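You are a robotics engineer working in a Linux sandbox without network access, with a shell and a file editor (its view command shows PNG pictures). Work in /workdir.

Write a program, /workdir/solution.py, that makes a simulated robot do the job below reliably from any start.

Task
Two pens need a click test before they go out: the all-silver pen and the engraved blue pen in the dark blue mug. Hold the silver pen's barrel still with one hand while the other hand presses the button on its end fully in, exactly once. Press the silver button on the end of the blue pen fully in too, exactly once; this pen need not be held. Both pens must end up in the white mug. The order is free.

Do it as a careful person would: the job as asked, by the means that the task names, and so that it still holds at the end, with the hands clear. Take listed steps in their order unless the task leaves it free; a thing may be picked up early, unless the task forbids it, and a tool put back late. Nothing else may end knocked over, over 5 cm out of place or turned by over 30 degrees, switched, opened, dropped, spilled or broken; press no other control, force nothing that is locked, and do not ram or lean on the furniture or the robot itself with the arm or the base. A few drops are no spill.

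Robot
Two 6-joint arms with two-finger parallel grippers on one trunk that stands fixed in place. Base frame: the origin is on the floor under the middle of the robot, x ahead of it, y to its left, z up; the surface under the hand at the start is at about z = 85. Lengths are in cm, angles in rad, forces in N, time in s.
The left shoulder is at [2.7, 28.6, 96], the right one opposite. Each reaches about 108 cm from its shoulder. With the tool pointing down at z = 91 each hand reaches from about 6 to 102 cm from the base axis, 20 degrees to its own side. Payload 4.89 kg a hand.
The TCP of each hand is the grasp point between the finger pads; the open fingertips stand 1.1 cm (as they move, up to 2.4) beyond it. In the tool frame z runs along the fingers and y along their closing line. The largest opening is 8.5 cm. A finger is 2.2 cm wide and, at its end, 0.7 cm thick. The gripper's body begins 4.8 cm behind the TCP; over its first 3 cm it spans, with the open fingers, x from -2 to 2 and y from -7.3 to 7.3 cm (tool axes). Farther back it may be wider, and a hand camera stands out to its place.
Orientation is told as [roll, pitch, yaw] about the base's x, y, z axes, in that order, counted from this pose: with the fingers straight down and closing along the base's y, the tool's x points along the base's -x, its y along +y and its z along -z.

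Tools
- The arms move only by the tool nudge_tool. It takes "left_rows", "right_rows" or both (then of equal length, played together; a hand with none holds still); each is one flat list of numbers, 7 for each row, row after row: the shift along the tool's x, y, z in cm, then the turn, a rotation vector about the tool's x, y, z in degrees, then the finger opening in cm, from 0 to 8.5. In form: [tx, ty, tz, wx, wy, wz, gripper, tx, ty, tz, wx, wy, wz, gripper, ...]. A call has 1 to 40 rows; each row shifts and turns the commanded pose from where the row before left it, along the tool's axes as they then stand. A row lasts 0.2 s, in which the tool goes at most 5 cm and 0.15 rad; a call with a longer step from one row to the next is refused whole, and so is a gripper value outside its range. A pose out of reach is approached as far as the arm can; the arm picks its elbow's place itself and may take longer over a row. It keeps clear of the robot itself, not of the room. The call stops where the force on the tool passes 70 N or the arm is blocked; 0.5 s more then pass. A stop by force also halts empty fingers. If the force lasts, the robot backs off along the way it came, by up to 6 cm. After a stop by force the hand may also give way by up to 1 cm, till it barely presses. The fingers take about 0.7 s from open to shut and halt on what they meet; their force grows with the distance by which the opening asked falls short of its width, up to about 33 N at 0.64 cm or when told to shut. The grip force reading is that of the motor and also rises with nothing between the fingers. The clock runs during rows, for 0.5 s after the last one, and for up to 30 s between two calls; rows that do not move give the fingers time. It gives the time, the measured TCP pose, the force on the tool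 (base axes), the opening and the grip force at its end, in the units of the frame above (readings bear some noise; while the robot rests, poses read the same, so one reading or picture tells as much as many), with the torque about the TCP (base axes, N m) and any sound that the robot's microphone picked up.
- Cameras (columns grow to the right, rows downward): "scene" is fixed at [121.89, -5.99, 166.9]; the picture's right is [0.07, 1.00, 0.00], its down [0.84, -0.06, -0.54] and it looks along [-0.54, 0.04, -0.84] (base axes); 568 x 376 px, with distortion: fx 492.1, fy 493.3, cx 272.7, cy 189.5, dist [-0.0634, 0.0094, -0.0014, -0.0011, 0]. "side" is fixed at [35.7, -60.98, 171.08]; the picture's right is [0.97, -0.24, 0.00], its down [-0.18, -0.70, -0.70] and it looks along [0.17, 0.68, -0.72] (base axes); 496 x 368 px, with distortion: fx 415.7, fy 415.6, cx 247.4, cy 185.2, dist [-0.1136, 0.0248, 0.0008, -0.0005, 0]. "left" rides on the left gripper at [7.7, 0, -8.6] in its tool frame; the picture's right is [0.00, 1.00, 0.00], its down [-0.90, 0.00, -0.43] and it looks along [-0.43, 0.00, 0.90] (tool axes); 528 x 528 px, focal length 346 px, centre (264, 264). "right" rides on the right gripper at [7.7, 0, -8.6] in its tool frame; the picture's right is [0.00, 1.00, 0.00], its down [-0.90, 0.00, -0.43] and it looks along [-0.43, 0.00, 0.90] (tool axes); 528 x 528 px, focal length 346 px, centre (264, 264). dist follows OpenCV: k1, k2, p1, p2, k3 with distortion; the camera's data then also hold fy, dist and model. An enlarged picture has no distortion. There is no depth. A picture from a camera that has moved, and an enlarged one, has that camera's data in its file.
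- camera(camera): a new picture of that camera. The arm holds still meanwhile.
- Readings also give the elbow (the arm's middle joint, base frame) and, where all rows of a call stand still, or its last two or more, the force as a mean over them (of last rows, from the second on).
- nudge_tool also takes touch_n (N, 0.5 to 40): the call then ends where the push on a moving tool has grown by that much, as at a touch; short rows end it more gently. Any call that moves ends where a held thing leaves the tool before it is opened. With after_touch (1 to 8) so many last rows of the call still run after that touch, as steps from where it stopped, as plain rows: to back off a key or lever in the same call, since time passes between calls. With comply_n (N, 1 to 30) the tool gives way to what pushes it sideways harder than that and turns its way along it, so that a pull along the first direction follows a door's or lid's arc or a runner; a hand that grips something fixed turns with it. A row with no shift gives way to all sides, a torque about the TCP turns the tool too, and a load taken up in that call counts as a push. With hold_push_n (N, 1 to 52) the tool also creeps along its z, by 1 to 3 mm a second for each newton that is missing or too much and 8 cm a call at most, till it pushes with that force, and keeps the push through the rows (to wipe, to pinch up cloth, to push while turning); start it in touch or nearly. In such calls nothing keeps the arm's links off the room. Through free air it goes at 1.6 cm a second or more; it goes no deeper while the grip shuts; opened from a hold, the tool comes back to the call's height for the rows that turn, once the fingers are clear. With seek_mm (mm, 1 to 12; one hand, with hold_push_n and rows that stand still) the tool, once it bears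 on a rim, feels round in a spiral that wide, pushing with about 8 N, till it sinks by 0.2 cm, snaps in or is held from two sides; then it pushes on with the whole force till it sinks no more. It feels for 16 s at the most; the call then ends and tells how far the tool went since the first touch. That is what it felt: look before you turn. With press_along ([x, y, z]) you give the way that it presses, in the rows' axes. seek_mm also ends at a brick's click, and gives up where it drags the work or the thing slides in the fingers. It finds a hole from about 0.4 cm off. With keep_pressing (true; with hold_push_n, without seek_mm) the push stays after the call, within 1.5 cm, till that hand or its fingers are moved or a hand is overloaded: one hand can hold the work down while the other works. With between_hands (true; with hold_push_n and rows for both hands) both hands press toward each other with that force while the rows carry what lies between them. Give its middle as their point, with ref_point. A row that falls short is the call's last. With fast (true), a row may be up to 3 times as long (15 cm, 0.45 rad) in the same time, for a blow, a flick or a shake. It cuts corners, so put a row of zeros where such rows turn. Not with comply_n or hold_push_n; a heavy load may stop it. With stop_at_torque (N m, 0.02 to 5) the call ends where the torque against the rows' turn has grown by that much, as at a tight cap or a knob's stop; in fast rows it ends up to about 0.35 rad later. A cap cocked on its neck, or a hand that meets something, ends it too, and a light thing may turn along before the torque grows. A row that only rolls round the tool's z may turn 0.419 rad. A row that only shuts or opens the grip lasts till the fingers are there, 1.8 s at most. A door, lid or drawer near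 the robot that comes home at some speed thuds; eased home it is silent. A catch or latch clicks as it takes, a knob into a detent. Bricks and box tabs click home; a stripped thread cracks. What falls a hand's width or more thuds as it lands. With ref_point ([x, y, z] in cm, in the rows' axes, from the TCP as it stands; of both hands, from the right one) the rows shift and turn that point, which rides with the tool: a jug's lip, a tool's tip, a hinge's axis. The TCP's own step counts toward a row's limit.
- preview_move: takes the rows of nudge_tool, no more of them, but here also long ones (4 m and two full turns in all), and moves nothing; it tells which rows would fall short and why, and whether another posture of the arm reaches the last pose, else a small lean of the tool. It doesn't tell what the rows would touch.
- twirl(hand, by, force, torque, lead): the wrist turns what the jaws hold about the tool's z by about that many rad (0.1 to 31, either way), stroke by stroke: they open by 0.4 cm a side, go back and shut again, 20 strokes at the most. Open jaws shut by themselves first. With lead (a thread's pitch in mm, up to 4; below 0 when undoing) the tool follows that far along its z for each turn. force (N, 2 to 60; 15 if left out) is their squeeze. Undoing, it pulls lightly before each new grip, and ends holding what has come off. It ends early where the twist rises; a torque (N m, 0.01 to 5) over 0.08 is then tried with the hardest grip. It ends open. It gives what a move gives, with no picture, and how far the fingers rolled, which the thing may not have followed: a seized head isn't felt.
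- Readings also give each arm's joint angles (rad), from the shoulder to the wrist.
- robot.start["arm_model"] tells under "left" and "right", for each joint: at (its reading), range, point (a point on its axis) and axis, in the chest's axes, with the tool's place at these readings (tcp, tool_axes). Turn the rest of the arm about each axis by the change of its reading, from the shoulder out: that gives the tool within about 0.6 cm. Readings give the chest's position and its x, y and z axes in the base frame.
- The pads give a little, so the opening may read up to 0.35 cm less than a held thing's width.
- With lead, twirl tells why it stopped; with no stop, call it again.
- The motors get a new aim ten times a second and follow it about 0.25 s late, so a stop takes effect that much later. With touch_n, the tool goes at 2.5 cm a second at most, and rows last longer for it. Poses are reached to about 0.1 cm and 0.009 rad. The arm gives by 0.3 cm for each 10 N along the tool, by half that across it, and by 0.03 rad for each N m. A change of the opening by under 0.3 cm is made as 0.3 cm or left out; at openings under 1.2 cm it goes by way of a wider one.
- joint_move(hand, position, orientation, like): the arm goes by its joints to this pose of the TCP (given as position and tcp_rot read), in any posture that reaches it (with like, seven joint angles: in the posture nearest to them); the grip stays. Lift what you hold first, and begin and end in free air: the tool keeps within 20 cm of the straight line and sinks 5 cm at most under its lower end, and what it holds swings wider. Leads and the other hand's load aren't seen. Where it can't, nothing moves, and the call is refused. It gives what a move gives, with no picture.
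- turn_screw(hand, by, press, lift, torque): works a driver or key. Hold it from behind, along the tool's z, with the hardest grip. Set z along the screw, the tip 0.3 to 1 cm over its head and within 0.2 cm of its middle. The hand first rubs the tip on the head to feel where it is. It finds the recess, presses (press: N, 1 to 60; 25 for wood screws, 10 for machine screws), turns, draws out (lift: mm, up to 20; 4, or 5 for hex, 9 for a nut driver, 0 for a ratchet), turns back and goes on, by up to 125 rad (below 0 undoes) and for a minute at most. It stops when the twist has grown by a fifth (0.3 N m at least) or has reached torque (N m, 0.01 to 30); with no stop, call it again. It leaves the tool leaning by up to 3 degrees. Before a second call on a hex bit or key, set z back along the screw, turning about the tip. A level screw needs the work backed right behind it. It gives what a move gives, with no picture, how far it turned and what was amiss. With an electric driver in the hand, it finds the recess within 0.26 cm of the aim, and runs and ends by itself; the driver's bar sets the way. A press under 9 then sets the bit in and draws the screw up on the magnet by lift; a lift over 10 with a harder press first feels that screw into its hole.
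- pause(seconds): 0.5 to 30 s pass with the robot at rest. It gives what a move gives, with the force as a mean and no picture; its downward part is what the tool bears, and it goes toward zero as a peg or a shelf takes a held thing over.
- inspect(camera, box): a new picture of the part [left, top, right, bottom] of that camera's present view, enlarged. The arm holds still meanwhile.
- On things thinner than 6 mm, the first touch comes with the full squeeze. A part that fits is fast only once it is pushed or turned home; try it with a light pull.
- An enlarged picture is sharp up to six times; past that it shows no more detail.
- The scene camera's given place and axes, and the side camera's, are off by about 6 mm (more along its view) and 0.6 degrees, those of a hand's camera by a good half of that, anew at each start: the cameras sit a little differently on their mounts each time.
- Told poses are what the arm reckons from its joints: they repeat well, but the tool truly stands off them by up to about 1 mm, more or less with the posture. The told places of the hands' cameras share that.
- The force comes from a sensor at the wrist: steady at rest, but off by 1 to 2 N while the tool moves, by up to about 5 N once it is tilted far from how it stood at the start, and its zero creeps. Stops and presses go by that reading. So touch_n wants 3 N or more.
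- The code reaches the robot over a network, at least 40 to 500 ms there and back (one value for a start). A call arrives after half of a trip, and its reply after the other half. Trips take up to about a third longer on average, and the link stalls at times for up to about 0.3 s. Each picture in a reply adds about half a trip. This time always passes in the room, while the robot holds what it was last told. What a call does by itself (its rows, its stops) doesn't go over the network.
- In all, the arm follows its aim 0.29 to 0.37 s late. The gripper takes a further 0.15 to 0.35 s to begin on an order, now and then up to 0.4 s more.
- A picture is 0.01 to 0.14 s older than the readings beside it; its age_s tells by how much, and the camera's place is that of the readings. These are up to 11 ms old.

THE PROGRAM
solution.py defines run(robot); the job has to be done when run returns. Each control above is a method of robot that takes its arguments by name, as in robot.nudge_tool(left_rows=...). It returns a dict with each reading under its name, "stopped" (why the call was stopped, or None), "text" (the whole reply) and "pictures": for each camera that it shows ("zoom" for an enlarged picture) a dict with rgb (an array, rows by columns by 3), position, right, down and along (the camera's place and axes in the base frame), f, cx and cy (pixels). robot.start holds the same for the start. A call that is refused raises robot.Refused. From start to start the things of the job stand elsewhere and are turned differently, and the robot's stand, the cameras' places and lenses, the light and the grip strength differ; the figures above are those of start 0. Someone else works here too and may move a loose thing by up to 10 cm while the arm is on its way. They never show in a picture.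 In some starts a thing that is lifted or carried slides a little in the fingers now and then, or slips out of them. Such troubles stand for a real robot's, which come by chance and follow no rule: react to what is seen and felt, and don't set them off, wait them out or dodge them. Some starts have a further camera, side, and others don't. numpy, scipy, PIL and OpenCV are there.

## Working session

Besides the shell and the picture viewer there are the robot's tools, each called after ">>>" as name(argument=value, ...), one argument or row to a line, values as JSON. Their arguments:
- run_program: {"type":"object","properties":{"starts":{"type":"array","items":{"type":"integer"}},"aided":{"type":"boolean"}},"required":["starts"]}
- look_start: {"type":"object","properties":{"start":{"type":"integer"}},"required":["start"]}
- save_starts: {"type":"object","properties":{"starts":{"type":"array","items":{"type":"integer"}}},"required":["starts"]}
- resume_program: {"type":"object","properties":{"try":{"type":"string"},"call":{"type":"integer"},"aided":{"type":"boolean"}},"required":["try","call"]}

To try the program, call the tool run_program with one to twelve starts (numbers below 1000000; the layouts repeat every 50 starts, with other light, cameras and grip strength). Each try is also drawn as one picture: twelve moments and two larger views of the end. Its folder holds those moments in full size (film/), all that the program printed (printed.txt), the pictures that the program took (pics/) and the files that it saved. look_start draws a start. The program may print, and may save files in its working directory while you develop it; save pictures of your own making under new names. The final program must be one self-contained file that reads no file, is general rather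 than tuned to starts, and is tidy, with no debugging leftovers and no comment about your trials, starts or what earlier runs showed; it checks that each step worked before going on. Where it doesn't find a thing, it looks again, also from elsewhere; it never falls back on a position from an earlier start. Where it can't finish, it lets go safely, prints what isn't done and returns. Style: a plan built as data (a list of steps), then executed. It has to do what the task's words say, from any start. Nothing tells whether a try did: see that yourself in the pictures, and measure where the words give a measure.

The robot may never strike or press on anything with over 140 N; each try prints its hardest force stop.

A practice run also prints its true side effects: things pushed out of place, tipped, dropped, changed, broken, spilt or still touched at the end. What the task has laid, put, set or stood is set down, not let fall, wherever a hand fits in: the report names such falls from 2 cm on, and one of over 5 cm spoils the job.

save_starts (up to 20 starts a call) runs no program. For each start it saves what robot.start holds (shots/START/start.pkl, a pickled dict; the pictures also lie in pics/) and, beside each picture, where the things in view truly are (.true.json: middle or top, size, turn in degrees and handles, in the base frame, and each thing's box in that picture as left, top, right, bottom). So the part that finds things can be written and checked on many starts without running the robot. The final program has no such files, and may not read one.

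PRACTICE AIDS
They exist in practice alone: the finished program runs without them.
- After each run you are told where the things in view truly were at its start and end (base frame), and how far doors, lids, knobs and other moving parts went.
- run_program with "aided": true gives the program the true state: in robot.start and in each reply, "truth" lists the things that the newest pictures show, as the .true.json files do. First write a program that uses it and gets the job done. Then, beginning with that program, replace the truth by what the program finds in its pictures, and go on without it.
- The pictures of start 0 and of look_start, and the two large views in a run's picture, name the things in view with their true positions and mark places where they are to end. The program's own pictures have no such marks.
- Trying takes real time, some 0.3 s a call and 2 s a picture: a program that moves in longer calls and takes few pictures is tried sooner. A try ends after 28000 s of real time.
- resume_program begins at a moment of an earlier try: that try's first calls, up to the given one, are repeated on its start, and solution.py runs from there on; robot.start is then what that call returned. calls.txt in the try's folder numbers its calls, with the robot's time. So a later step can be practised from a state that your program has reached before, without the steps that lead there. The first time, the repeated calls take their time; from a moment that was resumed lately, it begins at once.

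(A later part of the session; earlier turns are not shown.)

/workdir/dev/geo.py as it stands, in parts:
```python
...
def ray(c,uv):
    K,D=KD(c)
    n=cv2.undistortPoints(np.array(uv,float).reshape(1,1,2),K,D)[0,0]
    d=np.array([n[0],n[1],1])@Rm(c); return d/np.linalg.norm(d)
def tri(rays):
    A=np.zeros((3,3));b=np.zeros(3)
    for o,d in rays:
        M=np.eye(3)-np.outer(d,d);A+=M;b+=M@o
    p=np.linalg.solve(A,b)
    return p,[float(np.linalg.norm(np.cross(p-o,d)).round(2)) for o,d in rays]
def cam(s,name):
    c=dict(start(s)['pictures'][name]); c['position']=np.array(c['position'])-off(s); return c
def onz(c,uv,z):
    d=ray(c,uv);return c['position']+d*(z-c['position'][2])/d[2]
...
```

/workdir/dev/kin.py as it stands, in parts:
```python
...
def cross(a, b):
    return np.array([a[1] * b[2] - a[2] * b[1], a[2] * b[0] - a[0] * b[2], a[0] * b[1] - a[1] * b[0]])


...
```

View /workdir/v/m.png

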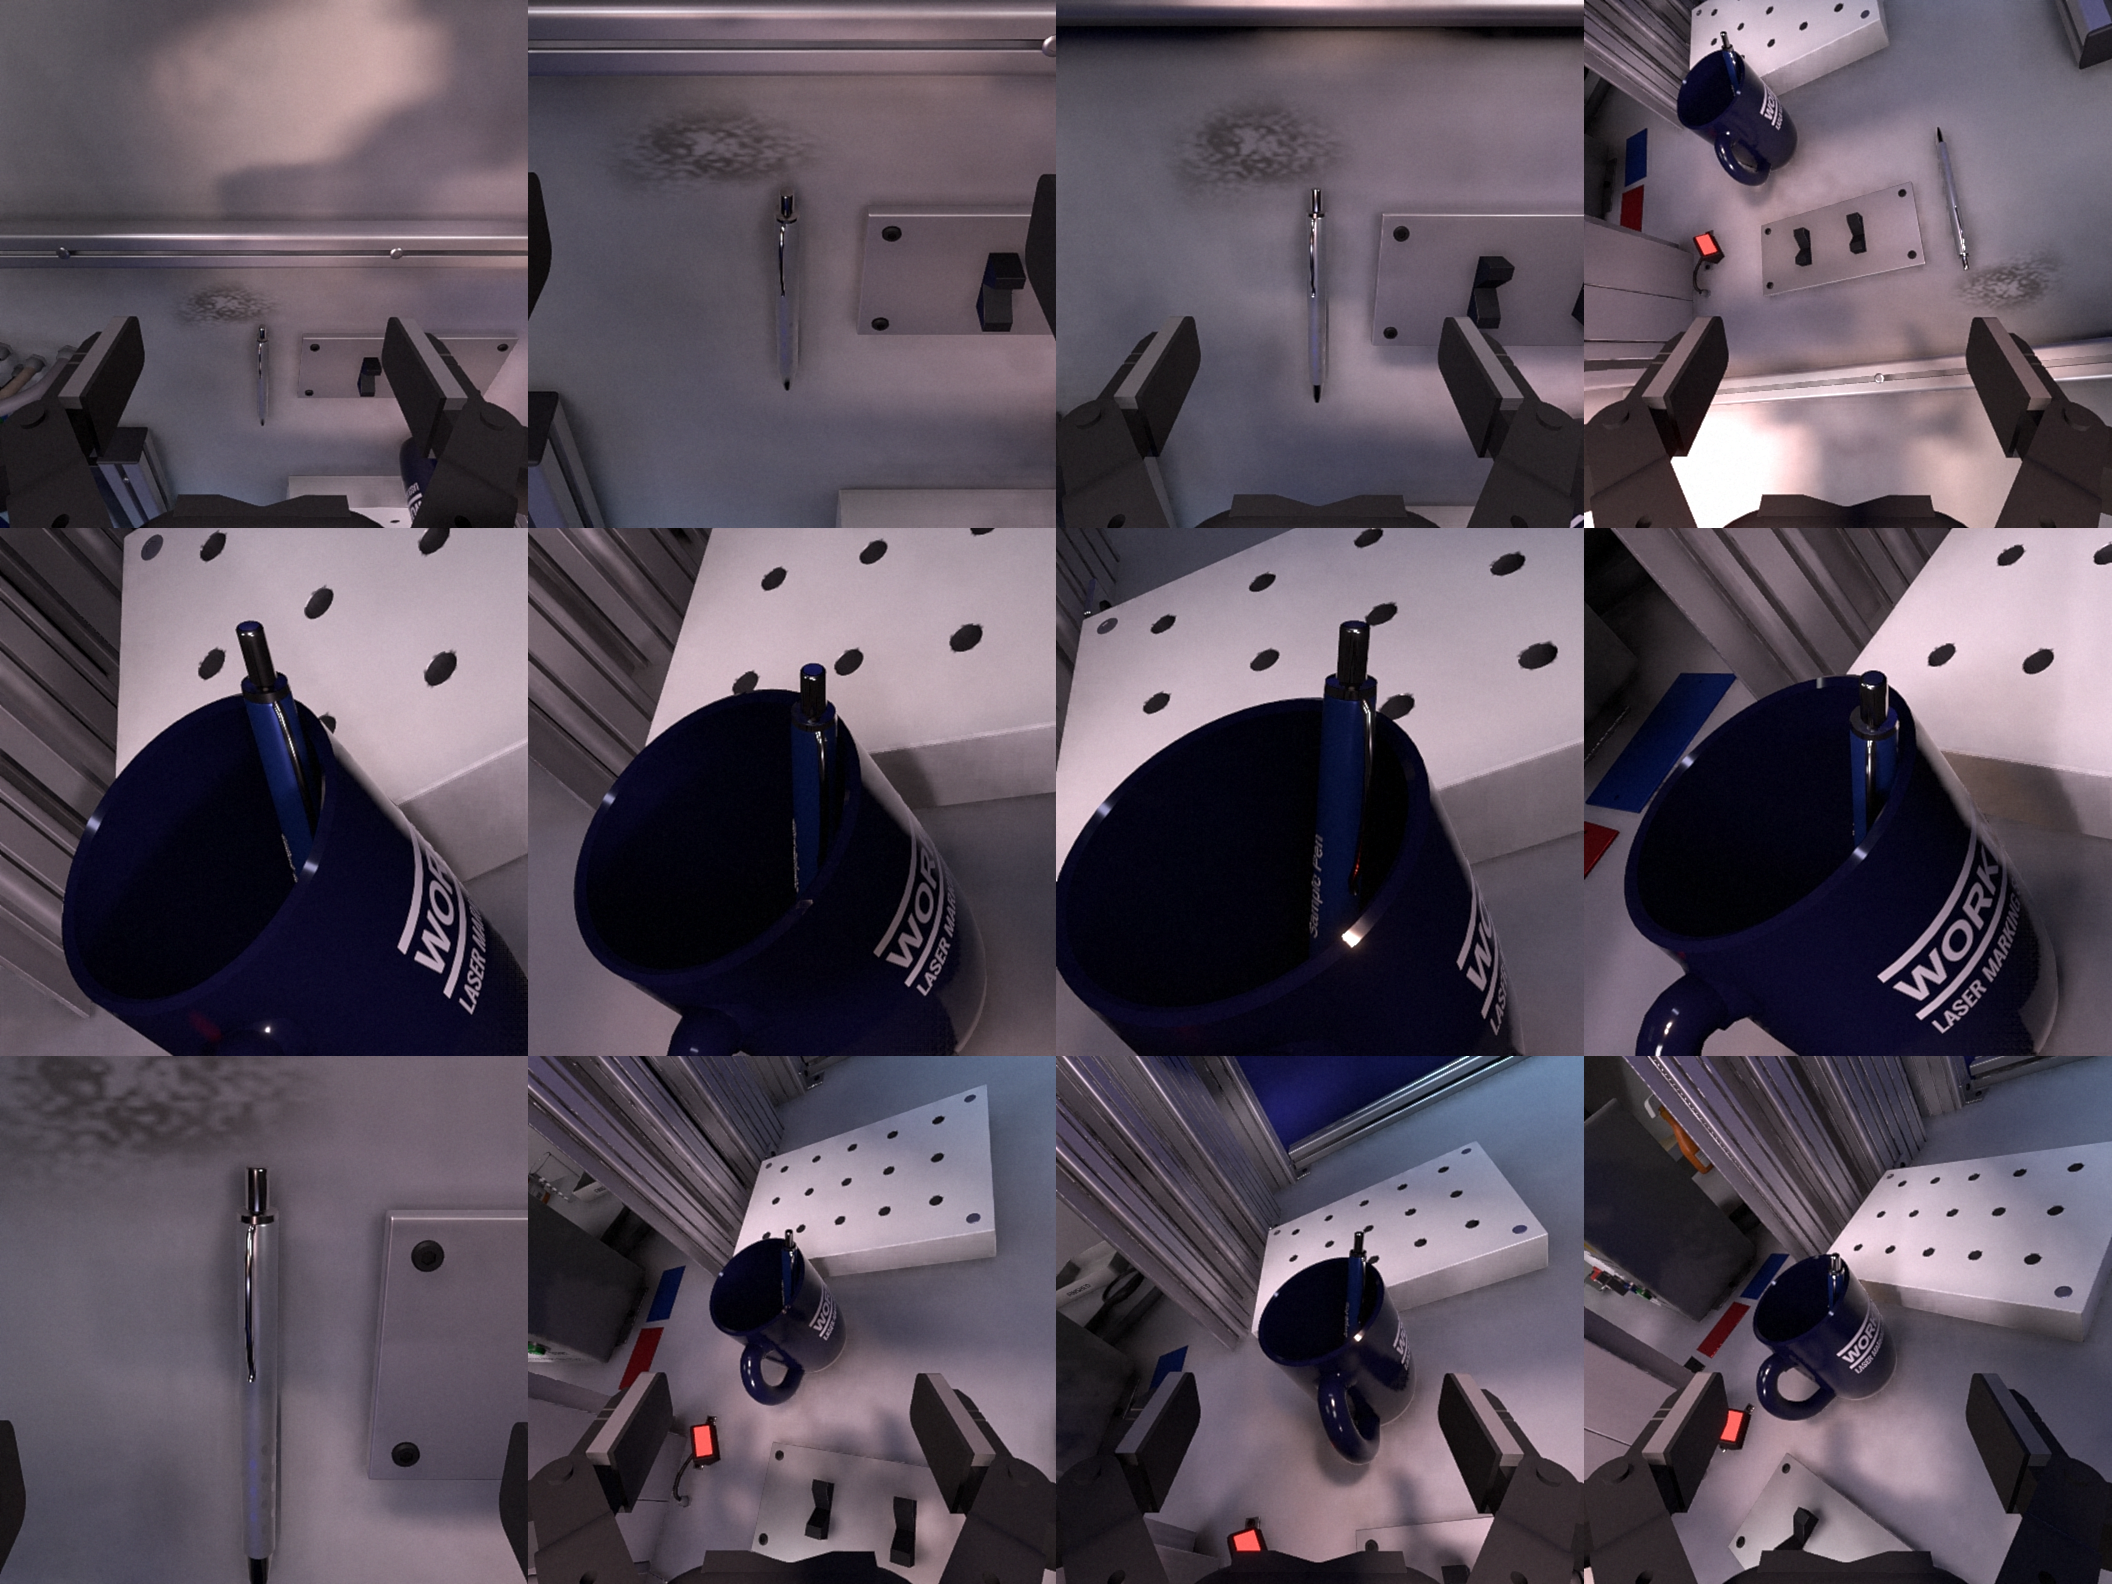

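```bash
cd /workdir; cat > dev/p1_kin.py <<'E'
# ---------------------------------------------------------------- geometry and arm model

UP = np.array([0.0, 0.0, 1.0])
DOWNWARD = np.diag([-1.0, 1.0, -1.0])
OTHER = {"left": "right", "right": "left"}
MIRROR = {"right": np.ones(3), "left": np.array([1.0, -1.0, 1.0])}
BASE = np.array([6.0, -42.0, 96.0])
UPPER, FORE, SIDE, LINK, TOOL = 42.5, 39.2, 13.4, 10.0, 24.2
JOINT_LOW = np.array([-1.2, -1.0, 0.22, -0.9, 0.35, -2.93])
JOINT_HIGH = np.array([1.5, 1.8, 2.7, 4.6, 2.75, 2.93])
FINGER_TIP, FINGER_HALF, FINGER_THICK = 2.4, 1.1, 0.7
WIDE = 8.5


def unit(v):
    v = np.asarray(v, float)
    return v / np.linalg.norm(v, axis=-1, keepdims=True)


def across(v, axis):
    """The part of v that is square to the unit vector axis."""
    return v - axis * (np.asarray(v, float) @ axis)


def heading(turn, dip=0.0):
    """Unit vector from a compass angle and a dip under the horizon, in degrees."""
    t, d = np.radians([turn, dip])
    return np.array([np.cos(t) * np.cos(d), np.sin(t) * np.cos(d), -np.sin(d)])


def aim(z, x_hint):
    """Tool axes (columns) with the fingers along z and the camera's side toward x_hint."""
    z = unit(z)
    x = unit(across(x_hint, z))
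    return np.column_stack([x, np.cross(z, x), z])


def turned(axis, degrees):
    return Rotation.from_rotvec(np.asarray(axis) * np.radians(degrees)).as_matrix()


def chain(q):
    """Side axis, elbow, wrist, wrist link, TCP and tool axes of the right arm, for rows of joint angles."""
    q = np.atleast_2d(q).T[..., None]
    out = np.hstack([np.cos(q[0]), np.sin(q[0]), 0 * q[0]])
    side = np.cross(UP, out)
    pitch = q[1] + q[2]
    elbow = BASE + UPPER * (out * np.sin(q[1]) + UP * np.cos(q[1]))
    wrist = elbow + FORE * (out * np.sin(pitch) + UP * np.cos(pitch))
    link = out * np.cos(pitch - q[3]) - UP * np.sin(pitch - q[3])
    z = side * np.cos(q[4]) - np.cross(link, side) * np.sin(q[4])
    x = -link * np.cos(q[5]) - np.cross(z, link) * np.sin(q[5])
    tcp = wrist + SIDE * side + LINK * link + TOOL * z
    return side, elbow, wrist, link, tcp, np.stack([x, np.cross(z, x), z], axis=-1)


def forward(hand, q):
    m = MIRROR[hand]
    tcp, axes = chain(q)[4:]
    return tcp * m, axes * np.outer(m, m)


def inverse(hand, places, axes):
    """Elbow-up joint angles for rows of poses; a row is NaN where the pose is out of reach."""
    m = MIRROR[hand]
    axes = np.reshape(axes, (-1, 3, 3)) * np.outer(m, m)
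    x, z = axes[..., 0], axes[..., 2]
    c = np.atleast_2d(places) * m - TOOL * z - BASE
    with np.errstate(invalid="ignore", divide="ignore"):
        pan = np.arctan2(c[:, 1], c[:, 0]) - np.arcsin(SIDE / np.hypot(c[:, 0], c[:, 1]))
        out = np.column_stack([np.cos(pan), np.sin(pan), 0 * pan])
        side = np.cross(UP, out)
        link = unit(np.cross(z, side))
        wrist = c - LINK * link
        far, high = (wrist * out).sum(1), wrist[:, 2]
        bend = np.arccos((far ** 2 + high ** 2 - UPPER ** 2 - FORE ** 2) / (2 * UPPER * FORE))
        lift = np.arctan2(far, high) - np.arctan2(FORE * np.sin(bend), UPPER + FORE * np.cos(bend))
        nod = lift + bend + np.pi / 2 - np.arctan2((link * out).sum(1), link[:, 2])
        roll = np.arctan2(-(x * np.cross(z, link)).sum(1), -(x * link).sum(1))
        q = np.column_stack([pan, lift, bend, (nod + 1.4) % (2 * np.pi) - 1.4, np.arccos((z * side).sum(1)), roll])
    q[~((q > JOINT_LOW) & (q < JOINT_HIGH)).all(1)] = np.nan
    return q


def hand_balls(opening):
    """Balls (x, y, z, radius) that cover the wrist, camera and gripper; the last four are the fingers."""
    half = opening / 2
    balls = [(0, 0, z, 4.8) for z in (-26.5, -22, -18)] + [(0, 0, z, 4.2) for z in (-14.5, -11)]
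    balls += [(0, 0, -7, 2.9), (8.3, 0, -10, 2.6), (5, 0, -11, 2.0)]
    for s in (-1, 1):
        balls += [(0, s * (3.6 + half * 0.45), -6, 2.2), (0, s * (2.0 + half * 0.8), -3, 1.8)]
    tip = FINGER_TIP - 1.3 * (opening / WIDE) ** 2
    balls += [(0, s * (half + 0.4), z, 1.1) for s in (-1, 1) for z in (tip - 3, tip - 1.1)]
    return np.array(balls, float)


def arm_balls(hand, q, tool_balls):
    """Centres (pose, ball, xyz) and radii of balls that cover the arm and the given balls of its tool."""
    side, elbow, wrist, link, tcp, axes = chain(q)
    m = MIRROR[hand]
    parts = [(BASE + 13.8 * side + t * (elbow - BASE), 6.4) for t in np.linspace(0.2, 1, 6)]
    parts += [(elbow + d * side, 6.6) for d in (1.5, 8, 16)]
    parts += [(elbow + 0.7 * side + t * (wrist - elbow), 4.6) for t in np.linspace(0.15, 0.9, 8)]
    parts += [(wrist + d * side, 5.0) for d in (-2, 5)] + [(wrist + SIDE * side + d * link, 5.0) for d in (-2.5, 3)]
    tool = tcp[:, None] + np.einsum("nij,bj->nbi", axes, tool_balls[:, :3] * m)
    centres = np.concatenate([np.stack([c for c, _ in parts], axis=1), tool], axis=1)
    return centres * m, np.concatenate([[r for _, r in parts], tool_balls[:, 3]])


def rows_through(places, axes, opening):
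    """Rows for nudge_tool that lead through these poses, starting from the first."""
    back = np.transpose(axes[:-1], (0, 2, 1))
    shifts = np.einsum("nij,nj->ni", back, np.diff(places, axis=0))
    turns = np.degrees(Rotation.from_matrix(back @ axes[1:]).as_rotvec())
    return np.column_stack([shifts, turns, np.full(len(shifts), opening)])


E
cat > dev/p0_head.py <<'E'
import cv2
import numpy as np
from scipy import ndimage
from scipy.optimize import least_squares
from scipy.spatial.transform import Rotation


E
cat > dev/drv.py <<'E'
import pickle
for f in ('p0_head','p1_kin'): exec(open(f'/workdir/dev/{f}.py').read())
Rot=Rotation
class D:
    def __init__(s,robot): s.robot=robot;s.r=robot.start;s.g={'left':s.r['left_opening'],'right':s.r['right_opening']};s.n=0
    def pose(s,h): return np.array(s.r[h+'_position'],float),Rot.from_euler('xyz',s.r[h+'_tcp_rot']).as_matrix()@DOWNWARD
    def q(s,h): return np.delete(s.r[h+'_joint angles'],2)
    def send(s,h,rows,**k):
        for i in range(0,len(rows),40):
            s.r=s.robot.nudge_tool(**{h+'_rows':[float(v) for r in rows[i:i+40] for v in r]},**k)
            s.log(h)
            if s.r['stopped']: break
        return s.r
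    def log(s,h):
        extra=[l for l in s.r['text'].split('\n') if not l.startswith(('left','right','chest','clock','stopped'))]
        print(h[0],'t',s.r['clock'],s.r[h+'_position'],'F',s.r[h+'_contact_force'],'op',s.r[h+'_opening'],s.r[h+'_finger_force'],s.r['stopped'] or '',extra or '')
    def go(s,h,p,R,g=None):
        if g is not None: s.g[h]=g
        g=min(s.g[h],8.5)
        q0=s.q(h);q1=inverse(h,np.array(p,float),R)[0];assert np.isfinite(q1).all(),(p,R)
        n=2
        while True:
            P,A=forward(h,np.linspace(q0,q1,n));P[0],A[0]=s.pose(h)
            rows=rows_through(P,A,g)
            if np.linalg.norm(rows[:,:3],axis=1).max()<4 and np.linalg.norm(rows[:,3:6],axis=1).max()<8: break
            n+=1
        return s.send(h,rows)
    def line(s,h,p,R=None,g=None,step=2,**k):
        if g is not None: s.g[h]=g
        p0,R0=s.pose(h);R=R0 if R is None else R;p=np.array(p,float)
        w=Rot.from_matrix(R0.T@R).as_rotvec()
        n=int(max(1,np.ceil(np.linalg.norm(p-p0)/step),np.ceil(np.linalg.norm(w)/.1)))
        t=np.linspace(0,1,n+1)[:,None]
        return s.send(h,rows_through(p0+(p-p0)*t,R0@Rot.from_rotvec(w*t).as_matrix(),min(8.5,s.g[h])),**k)
    def by(s,h,v,n=1,still=0,**k):
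        R=s.pose(h)[1];g=min(8.5,s.g[h])
        return s.send(h,[[*(R.T@np.array(v,float)/n),0,0,0,g]]*n+[[0]*6+[g]]*still,**k)
    def grip(s,h,g):
        s.g[h]=g;return s.send(h,[[0]*6+[g]])
    def shot(s,h,name,at=None,k=4):
        r=s.robot.camera(camera=h);c=r['pictures'][h]
        d={'pic':c,'truth':r.get('truth'),'r':{k:v for k,v in s.r.items() if k!='pictures'}}
        if at is not None:
            v=np.array([c['right'],c['down'],c['along']])@(np.array(at)-c['position']);u=v[:2]/v[2]*c['f']+[c['cx'],c['cy']];w=264/k
            u=np.clip(u,w,np.array(c['rgb'].shape[1::-1])-w)
            d['zoom']=s.robot.inspect(camera=h,box=[int(u[0]-w),int(u[1]-w),int(u[0]+w),int(u[1]+w)])['pictures']['zoom']
        pickle.dump(d,open(name+'.pkl','wb'));return d
    def truth(s,d,*names):
        for t in d['truth']:
            if t['name'] in names and t['centre'][1]<25: print('   ',t['name'],t['centre'],t.get('axis',''),t.get('now',''),t.get('tilt',''),t.get('yaw',''))
E
cat > solution.py <<'E'
import sys;sys.path.insert(0,'/workdir/dev')
from drv import *
def run(robot):
    d=D(robot);h='right'
    a=unit([.26,-.42,.87]);top=np.array([97.1,1.6,97.0])-.55*a
    d.go('left',[55,8,112],aim(heading(-10,35),[0,0,-1]))
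    d.go(h,[48,-20,110],DOWNWARD)
    d.go(h,[66,-13,100],aim(heading(0,70),[-1,0,0]))
    R=aim(heading(25,27),a)
    d.go(h,[72,-10,106],R,0)
    end=top+1.1*a
    tcp=end-R@[-1.2,0,1.3]
    d.go(h,tcp+3*a,R)
    d.line(h,tcp+.5*a,R)
    d.truth(d.shot(h,'p0',end,3),'pen button')
    for i in range(16):
        r=d.by(h,-.1*a,1,3)
        f=np.array(r['right_contact_force'])
        print('   s',round((np.array(r['right_position'])-tcp)@a,3),'f',round(f@a,2))
        if f@a>11: break
    d.truth(d.shot('left','p1',end,6),'pen button','engraved ballpoint pen')
    d.by(h,3*a,6)
    d.truth(d.shot('left','p2',end,6),'pen button','engraved ballpoint pen')
    d.grip(h,2.6)
    d.truth(d.shot(h,'p3',end,3),'pen button')
E
```

```text
(no output)
```

>>> run_program(
  starts=[0],
  aided=true,
)

```text
start 0: the program ran to its end; ended at 43 s after 32 calls; force stops 0; side effects: none; picture: runs/006_start0/film.png
truly, at the start (base frame, cm): blank ballpoint pen middle [83.7, -13.1, 85.7], turned 90.0 degrees; mug middle [42.2, 0.7, 89.7], turned -175.0 degrees; pen button middle [97.1, 1.6, 97.0], slid to -0.0 (shut 0.0, open 0.5); engraved ballpoint pen middle [95.1, 4.3, 91.1], turned 31.0 degrees; narrow hinged door middle [62.9, -49.9, 132.1], turned to 125.0 degrees (shut 0.0, open 127.0)
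truly, at the end (base frame, cm): blank ballpoint pen middle [83.7, -13.1, 85.7], turned 90.0 degrees; pen button middle [76.8, -13.1, 85.5], slid to -0.0 (shut 0.0, open 0.5); mug middle [42.2, 0.7, 89.7], turned -175.0 degrees; pen button middle [96.9, 1.6, 96.9], slid to -0.0 (shut 0.0, open 0.5); engraved ballpoint pen middle [95.0, 4.5, 91.0], turned 30.0 degrees; mug middle [93.0, 5.0, 90.2], turned -89.0 degrees; aluminium name plate middle [93.0, 29.5, 85.1], turned 1.0 degrees; aluminium name plate middle [102.5, 29.5, 85.1], turned 4.0 degrees; aluminium name plate middle [83.5, 29.5, 85.1], turned -2.0 degrees; side hatch middle [94.9, 19.3, 133.6], slid to 28.9 (shut 0.0, open 28.9); pen tray middle [70.5, 40.0, 85.5], turned -90.0 degrees
truly, parts that move: pen button slides from 0 (shut) to 5 (open) mm: -0 at the start, -0 to 5 on the way, -0 at the end; narrow hinged door turns from 0 (shut) to 127 (open) degrees: 125 at the start, 125 to 125 on the way, 125 at the end; side hatch slides from 0 (shut) to 289 (open) mm: 289 at the start, 289 to 289 on the way, 289 at the end; emergency stop slides from 0 (shut) to 8 (open) mm: 0 at the start, 0 to 0 on the way, 0 at the end; start button slides from 0 (shut) to 5 (open) mm: -0 at the start, -0 to -0 on the way, -0 at the end
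l t 2.7 [54.97, 8.03, 112.01] F [0.3, 0.9, 0.9] op 8.53 0.2  
r t 4.2 [48.01, -19.93, 109.96] F [0.8, 0.7, -0.4] op 8.53 0.1  
r t 6.1 [66.03, -12.98, 100.03] F [-0.6, 0.6, 0.5] op 8.53 0.1  
r t 11.4 [71.95, -10.06, 106.0] F [-1.9, 1.7, 0.6] op 0.0 26.5  
r t 14.0 [97.57, -0.65, 101.65] F [-1.7, 2.0, 0.6] op 0.0 26.2  
r t 15.1 [96.99, 0.34, 99.46] F [-2.1, 2.2, 1.1] op 0.0 26.7  
    pen button [97.1, 1.6, 97.0] [-0.26, 0.42, -0.87] -0.0  
r t 16.9 [97.03, 0.32, 99.34] F [-2.1, 2.0, 0.9] op 0.0 27.4  
   s 0.431 f -0.6
r t 18.4 [97.01, 0.42, 99.23] F [-1.9, 1.6, 1.3] op 0.0 26.3  
   s 0.288 f -0.03
r t 19.8 [96.93, 0.41, 99.14] F [-2.4, 1.8, 1.0] op 0.0 26.2  
   s 0.193 f -0.51
r t 21.3 [96.93, 0.41, 99.14] F [-2.0, 1.9, 0.9] op 0.0 26.4  
   s 0.193 f -0.53
r t 22.8 [96.92, 0.52, 99.06] F [-1.6, 1.4, 0.7] op 0.0 26.3  
   s 0.075 f -0.39
r t 24.3 [96.83, 0.52, 98.97] F [-1.7, 1.3, 0.7] op 0.0 26.8  
   s -0.027 f -0.38
r t 25.8 [96.84, 0.61, 98.87] F [-1.3, 1.2, 2.0] op 0.0 23.0  
   s -0.149 f 0.9
r t 27.2 [96.84, 0.6, 98.79] F [-1.7, 1.6, 2.0] op 0.0 22.9  
   s -0.214 f 0.63
r t 28.8 [96.84, 0.66, 98.72] F [-1.5, 1.1, 2.4] op 0.0 23.2  
   s -0.3 f 1.24
r t 30.2 [96.76, 0.66, 98.65] F [-1.2, 0.7, 2.7] op 0.0 23.2  
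   s -0.382 f 1.74
r t 31.7 [96.74, 0.74, 98.61] F [-1.1, -0.1, 3.4] op 0.0 23.0  ['heard: click']
   s -0.456 f 2.71
r t 33.2 [96.76, 0.79, 98.53] F [-0.3, -0.2, 3.2] op 0.0 22.9  
   s -0.541 f 2.79
r t 34.7 [96.69, 0.79, 98.49] F [-0.3, -0.5, 4.6] op 0.0 22.6  
   s -0.594 f 4.13
r t 36.1 [96.71, 0.81, 98.48] F [-0.3, -0.9, 5.5] op 0.0 23.0  
   s -0.606 f 5.08
r t 37.6 [96.64, 0.81, 98.44] F [0.1, -1.3, 6.3] op 0.0 23.1  
   s -0.659 f 6.05
r t 39.1 [96.64, 0.81, 98.44] F [0.4, -1.3, 6.1] op 0.0 23.4  
   s -0.659 f 5.95
    pen button [76.8, -13.1, 85.5] [1.0, 0.0, 0.0] -0.0  
    pen button [96.8, 1.9, 96.5] [-0.26, 0.44, -0.86] 0.5  
    engraved ballpoint pen [95.0, 4.5, 91.0]   31 30.0
r t 41.2 [97.4, -0.27, 100.71] F [-2.2, 2.0, 0.1] op 0.0 26.7  
    pen button [76.8, -13.1, 85.5] [1.0, 0.0, 0.0] -0.0  
    pen button [96.9, 1.6, 96.9] [-0.26, 0.44, -0.86] -0.0  
    engraved ballpoint pen [95.0, 4.5, 91.0]   31 30.0
r t 42.8 [97.4, -0.27, 100.72] F [-2.1, 1.8, 0.1] op 2.6 0.0  
    pen button [76.8, -13.1, 85.5] [1.0, 0.0, 0.0] -0.0  
    pen button [96.9, 1.6, 96.9] [-0.26, 0.44, -0.86] -0.0
```

```bash
cd /workdir; cat > /tmp/t.py <<'E'
import sys;sys.path.insert(0,'dev')
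from geo import *
R='runs/005_start0/'
P={n:pickle.load(open(R+n+'.pkl','rb'))['pic'] for n in ('b1','b2','b4')}
rays=[]
for n,c in P.items():
    im=c['rgb'].astype(int);m=((im[...,0]>200)&(im[...,0]>1.8*im[...,1])).astype(np.uint8)
    k,l,st,ce=cv2.connectedComponentsWithStats(m);i=1+st[1:,4].argmax();print(n,st[i],ce[i],im[l==i].mean(0))
    rays.append((c['position'],ray(c,ce[i])))
print(tri(rays))
c=P['b1']
for n,uv,z in [('clampA top',(1803-1584,232),88),('clampB top',(1857-1584,217),88),('blk',(1888-1584,45),85)]: print(n,onz(c,uv,z).round(1))
b2=P['b2']
def T(n,*x): print(n,*[np.round(v,1) for v in tri([(k['position'],ray(k,uv)) for k,uv in x])])
T('block corner top',(b2,(996-528,1237-1056)),(P['b4'],(2085-1584,1313-1056)))
for uv in [(195,243),(155,195),(60,100),(100,145)]: print('left wall foot',onz(b2,uv,85).round(1))
c=cam(0,'left');print('edge',onz(c,(264,95),85)); c=cam(3,'right');print('edge',onz(c,(264,116),85))
c=cam(19,'right');print('right edge',onz(c,(85,80),85),'door foot',onz(c,(125,166),85),onz(c,(188,235),85))
E
python3 /tmp/t.py
cat > dev/p2_room.py <<'E'
# ---------------------------------------------------------------- the room and paths through it

BENCH = 85.0
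LAMP_HEIGHT = 3.0
# Fixed parts of the laser cell as boxes (low corner, high corner), from the spot on the bench under its red lamp.
BENCH_FRONT, BENCH_RIGHT = -49.0, -72.0
FURNITURE = np.array([
    [(BENCH_FRONT, BENCH_RIGHT, -6), (60, 100, 0)],   # bench
    [(-15, -57, 0), (-11, 13, 2)],                    # sill
    [(-19.5, 12, 0), (-10, 17, 120)],                 # left door post
    [(-20, 7, 34), (-13, 13, 53)],                    # door switch
    [(-11, 5, 0), (0, 15, 120)],                      # left corner post
    [(0, 5, 27), (22, 10, 120)],                      # side hatch
    [(19, 3, 0), (60, 15, 120)],                      # left wall
    [(-25, -69, 0), (-18, -59, 100)],                 # open door, outer part
    [(-20, -66, 0), (-10, -55, 100)],                 # open door, hinge part
    [(-11, -62, 0), (60, -53.5, 100)],                # right wall
    [(-10, -56, 43), (10, -6, 70)],                   # beams and laser head
    [(-11, -56, 37), (10, -52, 60)],                  # beam bracket
    [(-22, -34, 60), (-12, 13, 120)],                 # raised front door
    [(-4, -54, 0), (8, -40, 8)],                      # hoses
    [(9, -47, 0), (32, -36.5, 5)],                    # rail
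    [(20, -23, 0), (36, 4, 3.2)],                     # tooling block
    [(-5, -22.4, 0), (3.4, -4, 0.6)],                 # pen fixture
    [(-2.8, -17.5, 0), (1.5, -9.5, 3.2)],             # its two rests
    [(-3, -2, 0), (3, 3, 5)],                         # lamp
    [(-21, 17, 0), (0, 100, 4)],                      # pen tray and desk things
    [(0, 17, 0), (25, 70, 36)],                       # control box
], float)
MAST = np.array([[(-9, -7, 70), (9, 7, 150)], [(-10, -11, 145), (13, 11, 175)], [(-12, -56, 60), (18, 56, 81)]], float)


def box_gaps(points, boxes):
    d = np.abs(points[..., None, :] - boxes.mean(1)) - (boxes[:, 1] - boxes[:, 0]) / 2
    return (np.linalg.norm(np.maximum(d, 0), axis=-1) + np.minimum(d.max(-1), 0)).min(-1)


class Room:
    """What the arms must keep clear of: the furniture, once the cell is found, and the mugs."""

    def __init__(self):
        self.origin = None
        self.axes = np.eye(3)
        self.cans = {}

    def local(self, points):
        return (points - self.origin) @ self.axes

    def world(self, points):
        return np.asarray(points, float) @ self.axes.T + self.origin

    def gaps(self, points, skip=()):
        """Distance of each point from the nearest obstacle."""
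        gaps = box_gaps(points, MAST)
        if self.origin is None:
            return np.minimum(gaps, points[..., 2] - BENCH - 14)
        gaps = np.minimum(gaps, box_gaps(self.local(points), FURNITURE))
        for name, (centre, radius, top) in self.cans.items():
            if name not in skip:
                out = np.linalg.norm(points[..., :2] - centre[:2], axis=-1) - radius
                over = points[..., 2] - top
                gaps = np.minimum(gaps, np.hypot(np.maximum(out, 0), np.maximum(over, 0))
                                  + np.minimum(np.maximum(out, over), 0))
        return gaps


def joint_distance(a, b):
    return np.linalg.norm((a - b) * [3, 3, 2, 1.2, 1.2, 0.6], axis=-1)


def find_route(clearance, start, goal, margin):
    """Joint-space corners of a short path that keeps the margin (a lazy roadmap), or None."""
    margin = min(margin, clearance(np.array([start, goal])).min() - 0.2)

    def free(a, b):
        return clearance(np.linspace(a, b, int(joint_distance(a, b) / 0.07) + 2)).min() >= margin

    if free(start, goal):
        return [start, goal]
    rng = np.random.default_rng(0)
    for spread in (0.15, 0.3, 0.5):
        mix = np.clip(rng.uniform(-0.2, 1.2, (500, 1)), 0, 1)
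        nodes = np.clip(start + mix * (goal - start) + rng.normal(0, spread, (500, 6)), JOINT_LOW, JOINT_HIGH)
        nodes = np.vstack([start, goal, nodes[clearance(nodes) > margin + 0.5][:120]])
        cost = joint_distance(nodes[:, None], nodes) + 0.15
        checked = set()
        for _ in range(250):
            before = dijkstra(cost, indices=0, return_predecessors=True)[1]
            if before[1] < 0:
                break
            path = [1]
            while path[-1] != 0:
                path.append(before[path[-1]])
            for a, b in zip(path, path[1:]):
                if (a, b) not in checked and not free(nodes[a], nodes[b]):
                    cost[a, b] = cost[b, a] = 0
                    break
                checked.add((a, b))
            else:
                return list(nodes[path[::-1]])
    return None


E
sed -i 's/^from scipy.spatial.transform/from scipy.sparse.csgraph import dijkstra\nfrom scipy.spatial.transform/' dev/p0_head.py
```

```text
b1 [112 235  20  19 240] [121.84166667 244.02083333] [249.99166667 104.84583333  99.84166667]
b2 [166 370  18  30 436] [174.54587156 384.5412844 ] [250.4059633   99.61238532  95.18348624]
b4 [137 355  21  30 365] [147.7890411  369.61917808] [251.90136986 105.72328767 100.91232877]
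(array([84.60031225, 13.60356381, 86.92136187]), [0.08, 0.07, 0.02])
clampA top [82.3  0.3 88. ]
clampB top [82.3 -5.2 88. ]
blk [102.3 -10.   85. ]
block corner top [102.5 -10.   87.4] [0.3 0.3]
left wall foot [100.8  18.5  85. ]
left wall foot [110.   29.5  85. ]
left wall foot [153.9  87.8  85. ]
left wall foot [126.7  52.8  85. ]
edge [35.42110031 19.01619466 85.        ]
edge [ 35.72287961 -20.98241335  85.        ]
right edge [ 48.12632878 -55.89919245  85.        ] door foot [ 58.35481526 -52.78440358  85.        ] [ 68.24140402 -45.23226878  85.        ]
```

```bash
cd /workdir; python3 - <<'E'
import numpy as np,re
B=[((35.5,-56,79),(145,113,85),'bench'),((67,-45,85),(71,25,87),'sill'),((62.5,24,85),(72,29,205),'left door post'),((62,19,118),(71,25,140),'door switch'),((71,17,85),(83,27,205),'left corner post'),((83,17,111),(107,24,205),'side hatch'),((100,16.5,85),(145,27,205),'left wall'),((57,-60,85),(64,-48,180),'open door, outer part'),((62,-56,85),(72,-43,180),'open door, hinge part'),((71,-50,85),(145,-41.5,180),'right wall'),((72.5,-43,128.5),(125,7,155),'beams and laser head'),((72,-43,122),(92,-40,145),'beam bracket'),((60,-22,145),(70,25,205),'raised front door'),((78,-42,85),(90,-28,93),'hoses'),((91,-35,85),(114,-24.5,90),'rail'),((102,-10.5,85),(118,16,87.6),'tooling block'),((77,-10.4,85),(85.4,8,85.7),'pen fixture'),((79.5,-6,85),(83.5,1.2,88.2),'its two rests'),((80,11,85),(86.5,16,89.5),'lamp'),((61,29,85),(82,113,89),'pen tray and desk things'),((85,29,85),(110,80,121),'control box')]
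o=np.array([84.6,13.6,85]);L=[]
def f(v): return '('+', '.join('%g'%(round(x*2)/2+0) for x in v)+')'
for a,b,n in B: L.append(('    [%s, %s],'%(f(a-o),f(b-o))).ljust(52)+'# '+n)
s=open('dev/p2_room.py').read()
s=re.sub(r'BENCH_FRONT, BENCH_RIGHT = .*\nFURNITURE = np.array\(\[\n.*?\n\], float\)','FURNITURE = np.array([\n'+'\n'.join(L)+'\n], float)',s,flags=re.S,count=1) if False else s
i=s.index('BENCH_FRONT, BENCH_RIGHT');j=s.index('], float)',i)
s=s[:i]+'FURNITURE = np.array([\n'+'\n'.join(L)+'\n'+s[j:]
s=s.replace('LAMP_HEIGHT = 3.0','LAMP_HEIGHT = 1.9')
open('dev/p2_room.py','w').write(s)
E
cat > dev/p4_rig.py <<'E'
# ---------------------------------------------------------------- driving the robot


class Trouble(Exception):
    """A step did not work out; the plan may try it again."""


class Rig:
    """The robot with its latest readings, moved along paths that keep clear of the room."""

    def __init__(self, robot):
        self.robot = robot
        self.state = robot.start
        self.room = Room()
        self.opening = {"left": WIDE, "right": WIDE}
        self.load = {"left": np.zeros((0, 4)), "right": np.zeros((0, 4))}
        self.clicks = 0

    def pose(self, hand):
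        turn = Rotation.from_euler("xyz", self.state[hand + "_tcp_rot"]).as_matrix()
        return np.array(self.state[hand + "_position"], float), turn @ DOWNWARD

    def joints(self, hand):
        return np.delete(self.state[hand + "_joint angles"], 2)

    def force(self, hand):
        return np.array(self.state[hand + "_contact_force"], float)

    def width(self, hand):
        return self.state[hand + "_opening"]

    def balls(self, hand, q=None, opening=None):
        tool = np.vstack([self.load[hand], hand_balls(self.opening[hand] if opening is None else opening)])
        return arm_balls(hand, self.joints(hand) if q is None else q, tool)

    def clearance(self, hand, q, opening=None, close_work=False, skip=(), alone=False):
        """Least gap of the arm, for rows of joint angles; close work leaves the fingers and their load out."""
        centres, radii = self.balls(hand, q, opening)
        keep = np.ones(len(radii), bool)
        if close_work:
            keep[-4:] = keep[ARM_BALLS:ARM_BALLS + len(self.load[hand])] = False
        tool = np.arange(len(radii)) >= ARM_BALLS
        gaps = np.concatenate([self.room.gaps(centres[:, ~tool]) - radii[~tool],
                               self.room.gaps(centres[:, tool & keep], skip) - radii[tool & keep]], axis=1).min(1)
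        own = np.linalg.norm(centres[:, tool, None] - centres[:, None, :OWN_BALLS], axis=-1)
        own -= radii[tool, None] + radii[:OWN_BALLS]
        gaps = np.minimum(gaps, own.min((1, 2)) + 1.5)
        if not alone:
            others, other_radii = self.balls(OTHER[hand])
            apart = np.linalg.norm(centres[:, keep, None] - others[0], axis=-1) - radii[keep, None] - other_radii
            gaps = np.minimum(gaps, apart.min((1, 2)))
        return np.nan_to_num(gaps, nan=-99)

    def send(self, hand, rows, **options):
        """Plays rows; gives the reason where the robot stopped early."""
        for first in range(0, len(rows), 40):
            flat = [float(v) for row in rows[first:first + 40] for v in row]
            self.state = self.robot.nudge_tool(**{hand + "_rows": flat}, **options)
            self.clicks += sum(line.count("click") for line in self.state["text"].splitlines()
                               if line.startswith("heard"))
            LOG(self, hand)
            if self.state["stopped"]:
                return self.state["stopped"]
        return None

    def grip(self, hand, opening):
        self.opening[hand] = opening
        self.send(hand, [[0] * 6 + [opening]] * 2)

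    def line(self, hand, place, axes=None, step=1.5, **options):
        """Straight move in steps of at most step cm; gives the reason where it stopped early."""
        start, start_axes = self.pose(hand)
        turn = Rotation.from_matrix(start_axes.T @ (start_axes if axes is None else axes)).as_rotvec()
        count = int(max(np.linalg.norm(place - start) / step, np.linalg.norm(turn) / 0.07)) + 1
        t = np.linspace(0, 1, count + 1)[:, None]
        rows = rows_through(start + t * (place - start), start_axes @ Rotation.from_rotvec(t * turn).as_matrix(),
                            self.opening[hand])
        return self.send(hand, rows, **options)

    def glide(self, hand, place, axes=None, step=1.5):
        """Straight move that has to arrive."""
        stopped = self.line(hand, place, axes, step)
        if stopped:
            raise Trouble(stopped)

    def travel(self, hand, goal, margin=2.0):
        """Goes to these joint angles by a path that keeps clear; a load stays low and over the bench."""
        def clearance(q):
            gaps = self.clearance(hand, q)
            if len(self.load[hand]):
                tcp = self.room.local(forward(hand, q)[0])
                inside = np.minimum(tcp[:, :2] - FURNITURE[0, 0, :2], 30 - tcp[:, 2:]).min(1)
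                gaps = np.minimum(gaps, inside)
            return gaps

        corners = find_route(clearance, self.joints(hand), goal, margin)
        if corners is None:
            raise Trouble(f"no clear way for the {hand} arm")
        for a, b in zip(corners, corners[1:]):
            places, axes = forward(hand, np.linspace(a, b, 21))
            rows = rows_through(places, axes, 0)
            size = max(np.linalg.norm(rows[:, :3], axis=1).max() / 4, np.linalg.norm(rows[:, 3:6], axis=1).max() / 7)
            t = np.linspace(0, 1, int(size * 20 * 1.3) + 3)[:, None]
            places, axes = forward(hand, a + (b - a) * (t - 0.3 * np.sin(2 * np.pi * t) / (2 * np.pi)))
            places[0], axes[0] = self.pose(hand)
            stopped = self.send(hand, rows_through(places, axes, self.opening[hand]))
            if stopped:
                raise Trouble(stopped)

    def reach(self, hand, places, axes, costs=0.0, margin=2.0):
        """Travels to the best of these poses and gives its index; low costs and short ways count as good."""
        q = inverse(hand, places, axes)
        gaps = self.clearance(hand, q)
        costs = costs + 0.3 * joint_distance(q, self.joints(hand)) - 0.3 * np.minimum(gaps, margin + 3)
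        costs[~(gaps > margin)] = np.inf
        if not np.isfinite(costs).any():
            raise Trouble(f"no clear pose for the {hand} arm")
        best = int(np.argmin(costs))
        self.travel(hand, q[best], margin)
        return best


E
python3 - <<'E'
s=open('/workdir/dev/p1_kin.py').read()
s=s.replace("WIDE = 8.5\n","WIDE = 8.5\nARM_BALLS, OWN_BALLS = 21, 15\n")
open('/workdir/dev/p1_kin.py','w').write(s)
E
cat > dev/aid.py <<'E'
import pickle,os
for f in ('p0_head','p1_kin','p2_room','p4_rig'): exec(open(f'/workdir/dev/{f}.py').read())
def LOG(s,h):
    r=s.state
    extra=[l for l in r['text'].split('\n') if not l.startswith(('left','right','chest','clock','stopped'))]
    print(h[0],'t',r['clock'],r[h+'_position'],'F',r[h+'_contact_force'],'op',r[h+'_opening'],r[h+'_finger_force'],r['stopped'] or '',extra or '')
def shot(rig,h,name=None,at=None,k=4):
    r=rig.robot.camera(camera=h);c=r['pictures'][h]
    d={'pic':c,'truth':r.get('truth'),'r':{k:v for k,v in rig.state.items() if k!='pictures'}}
    if at is not None:
        v=np.array([c['right'],c['down'],c['along']])@(np.array(at)-c['position']);u=v[:2]/v[2]*c['f']+[c['cx'],c['cy']];w=264/k
        u=np.clip(u,w,np.array(c['rgb'].shape[1::-1])-w)
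        d['zoom']=rig.robot.inspect(camera=h,box=[int(u[0]-w),int(u[1]-w),int(u[0]+w),int(u[1]+w)])['pictures']['zoom']
    if name: pickle.dump(d,open(name+'.pkl','wb'))
    return d
def things(T,name): return [t for t in T if t['name']==name]
def aided(robot):
    rig=Rig(robot);T=robot.start['truth']
    p=things(T,'narrow hinged door')[0]['pivot'];off=np.array([p[0]-67.2,p[1]+44.8,0])
    rig.room.origin=off+[84.6,13.6,85]
    m=[t for t in things(T,'mug') if t['size'][2]<10][0];y=np.radians(m['yaw'])
    c=np.array(m['centre'])-1.9*np.array([np.cos(y),np.sin(y),0])
    h=np.array(m['handles'][0]);c2=h-5.35*np.array([np.cos(y),np.sin(y),0])
    print('mug',m['centre'],c2)
    rig.room.cans={'white':(c2,7.8,94.5),'blue':(off+[94.9,5.0,85],7.8,97.7)}
    return rig,off
def inhand(rig,h,T,name):
    p,A=rig.pose(h)
    for t in things(T,name)+things(T,'pen button'):
        if np.linalg.norm(t['centre']-p)<14: print('   in hand',t['name'],(A.T@(t['centre']-p)).round(2),(A.T@t['axis']).round(2) if 'axis' in t else '',t.get('now',''))
        elif t['name']==name and t['centre'][1]<25: print('   far',t)
E
cat > solution.py <<'E'
import sys;sys.path.insert(0,'/workdir/dev')
from aid import *
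def run(robot):
    rig,off=aided(robot);h='right'
    a=unit([.26,-.42,.87]);top=off+np.array([97.1,1.6,97.0])-.55*a
    rig.reach('left',[off+[44,28,108]],[aim(heading(-60,45),[0,0,-1])])
    rig.opening[h]=2.6
    A=aim(heading(22,27),a)
    t=np.arcsin(-A[:,2]@a);print('t',np.degrees(t))
    tcp=top-.7*a-A@[-1.1,0,1.7]
    rig.reach(h,[tcp+5*a],[A])
    rig.glide(h,tcp+1*a,A)
    rig.glide(h,tcp,A,.3)
    shot(rig,h,'g0',top,3)
    rig.grip(h,0)
    inhand(rig,h,shot(rig,h,'g1',top,2)['truth'],'engraved ballpoint pen')
    try:
        rig.glide(h,tcp+[0,0,0]+3*a,A,1)
        inhand(rig,h,shot(rig,h)['truth'],'engraved ballpoint pen')
        rig.glide(h,tcp+[-3,-4,12.5],A,1.5)
        inhand(rig,h,shot(rig,h)['truth'],'engraved ballpoint pen')
        for p in ([-8,-12,10],[-15,-20,10],[-25,-15,15],[-38,-5,15],[-45,-10,15],[-35,-15,15]):
            rig.glide(h,tcp+p,A,3)
            inhand(rig,h,shot(rig,h)['truth'],'engraved ballpoint pen')
    except Trouble as e:
        print('TROUBLE',e)
        robot.pause(seconds=2)
        inhand(rig,h,shot(rig,h)['truth'],'engraved ballpoint pen')
E
```

```text
(no output)
```

>>> run_program(
  starts=[0],
  aided=true,
)

```text
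start 0: the program crashed; ended at 4 s after 1 calls; force stops 0; side effects: none; picture: runs/007_start0/film.png
truly, at the start (base frame, cm): blank ballpoint pen middle [83.7, -13.1, 85.7], turned 90.0 degrees; mug middle [42.2, 0.7, 89.7], turned -175.0 degrees; pen button middle [97.1, 1.6, 97.0], slid to -0.0 (shut 0.0, open 0.5); engraved ballpoint pen middle [95.1, 4.3, 91.1], turned 31.0 degrees; narrow hinged door middle [62.9, -49.9, 132.1], turned to 125.0 degrees (shut 0.0, open 127.0)
truly, at the end (base frame, cm): blank ballpoint pen middle [83.7, -13.1, 85.7], turned 90.0 degrees; mug middle [42.2, 0.7, 89.7], turned -175.0 degrees; pen button middle [97.1, 1.6, 97.0], slid to -0.0 (shut 0.0, open 0.5); engraved ballpoint pen middle [95.1, 4.3, 91.1], turned 31.0 degrees; narrow hinged door middle [62.9, -49.9, 132.1], turned to 125.0 degrees (shut 0.0, open 127.0); blank ballpoint pen middle [69.9, 35.4, 86.2], turned 90.0 degrees; blank ballpoint pen middle [69.9, 38.6, 86.2], turned -90.0 degrees; pen tray middle [70.5, 40.0, 85.5], turned -90.0 degrees; blank ballpoint pen middle [69.9, 41.4, 86.2], turned 90.0 degrees
truly, parts that move: pen button slides from 0 (shut) to 5 (open) mm: -0 at the start, -0 to -0 on the way, -0 at the end; narrow hinged door turns from 0 (shut) to 127 (open) degrees: 125 at the start, 125 to 125 on the way, 125 at the end
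mug [42.2, 0.7, 89.7] [42.22964163  0.66628322 90.5       ]
l t 4.3 [44.02, 28.03, 108.04] F [0.3, -0.1, 0.6] op 8.53 0.2  
t 18.67628989060911
Traceback (most recent call last):
  File "solution.py", line 11, in run
    rig.reach(h,[tcp+5*a],[A])
    ~~~~~~~~~^^^^^^^^^^^^^^^^^
  File "<string>", line 117, in reach
aid.Trouble: no clear pose for the right arm
```

```bash
cd /workdir; sed -i 's/rig.reach(h,\[tcp+5\*a\],\[A\])/rig.reach(h,[tcp+7*a],[A],margin=1.0)/' solution.py; python3 - <<'E'
s=open('/workdir/dev/aid.py').read()
s=s.replace("    print('mug',m['centre'],c2)\n","")
open('/workdir/dev/aid.py','w').write(s)
E
```

```text
(no output)
```

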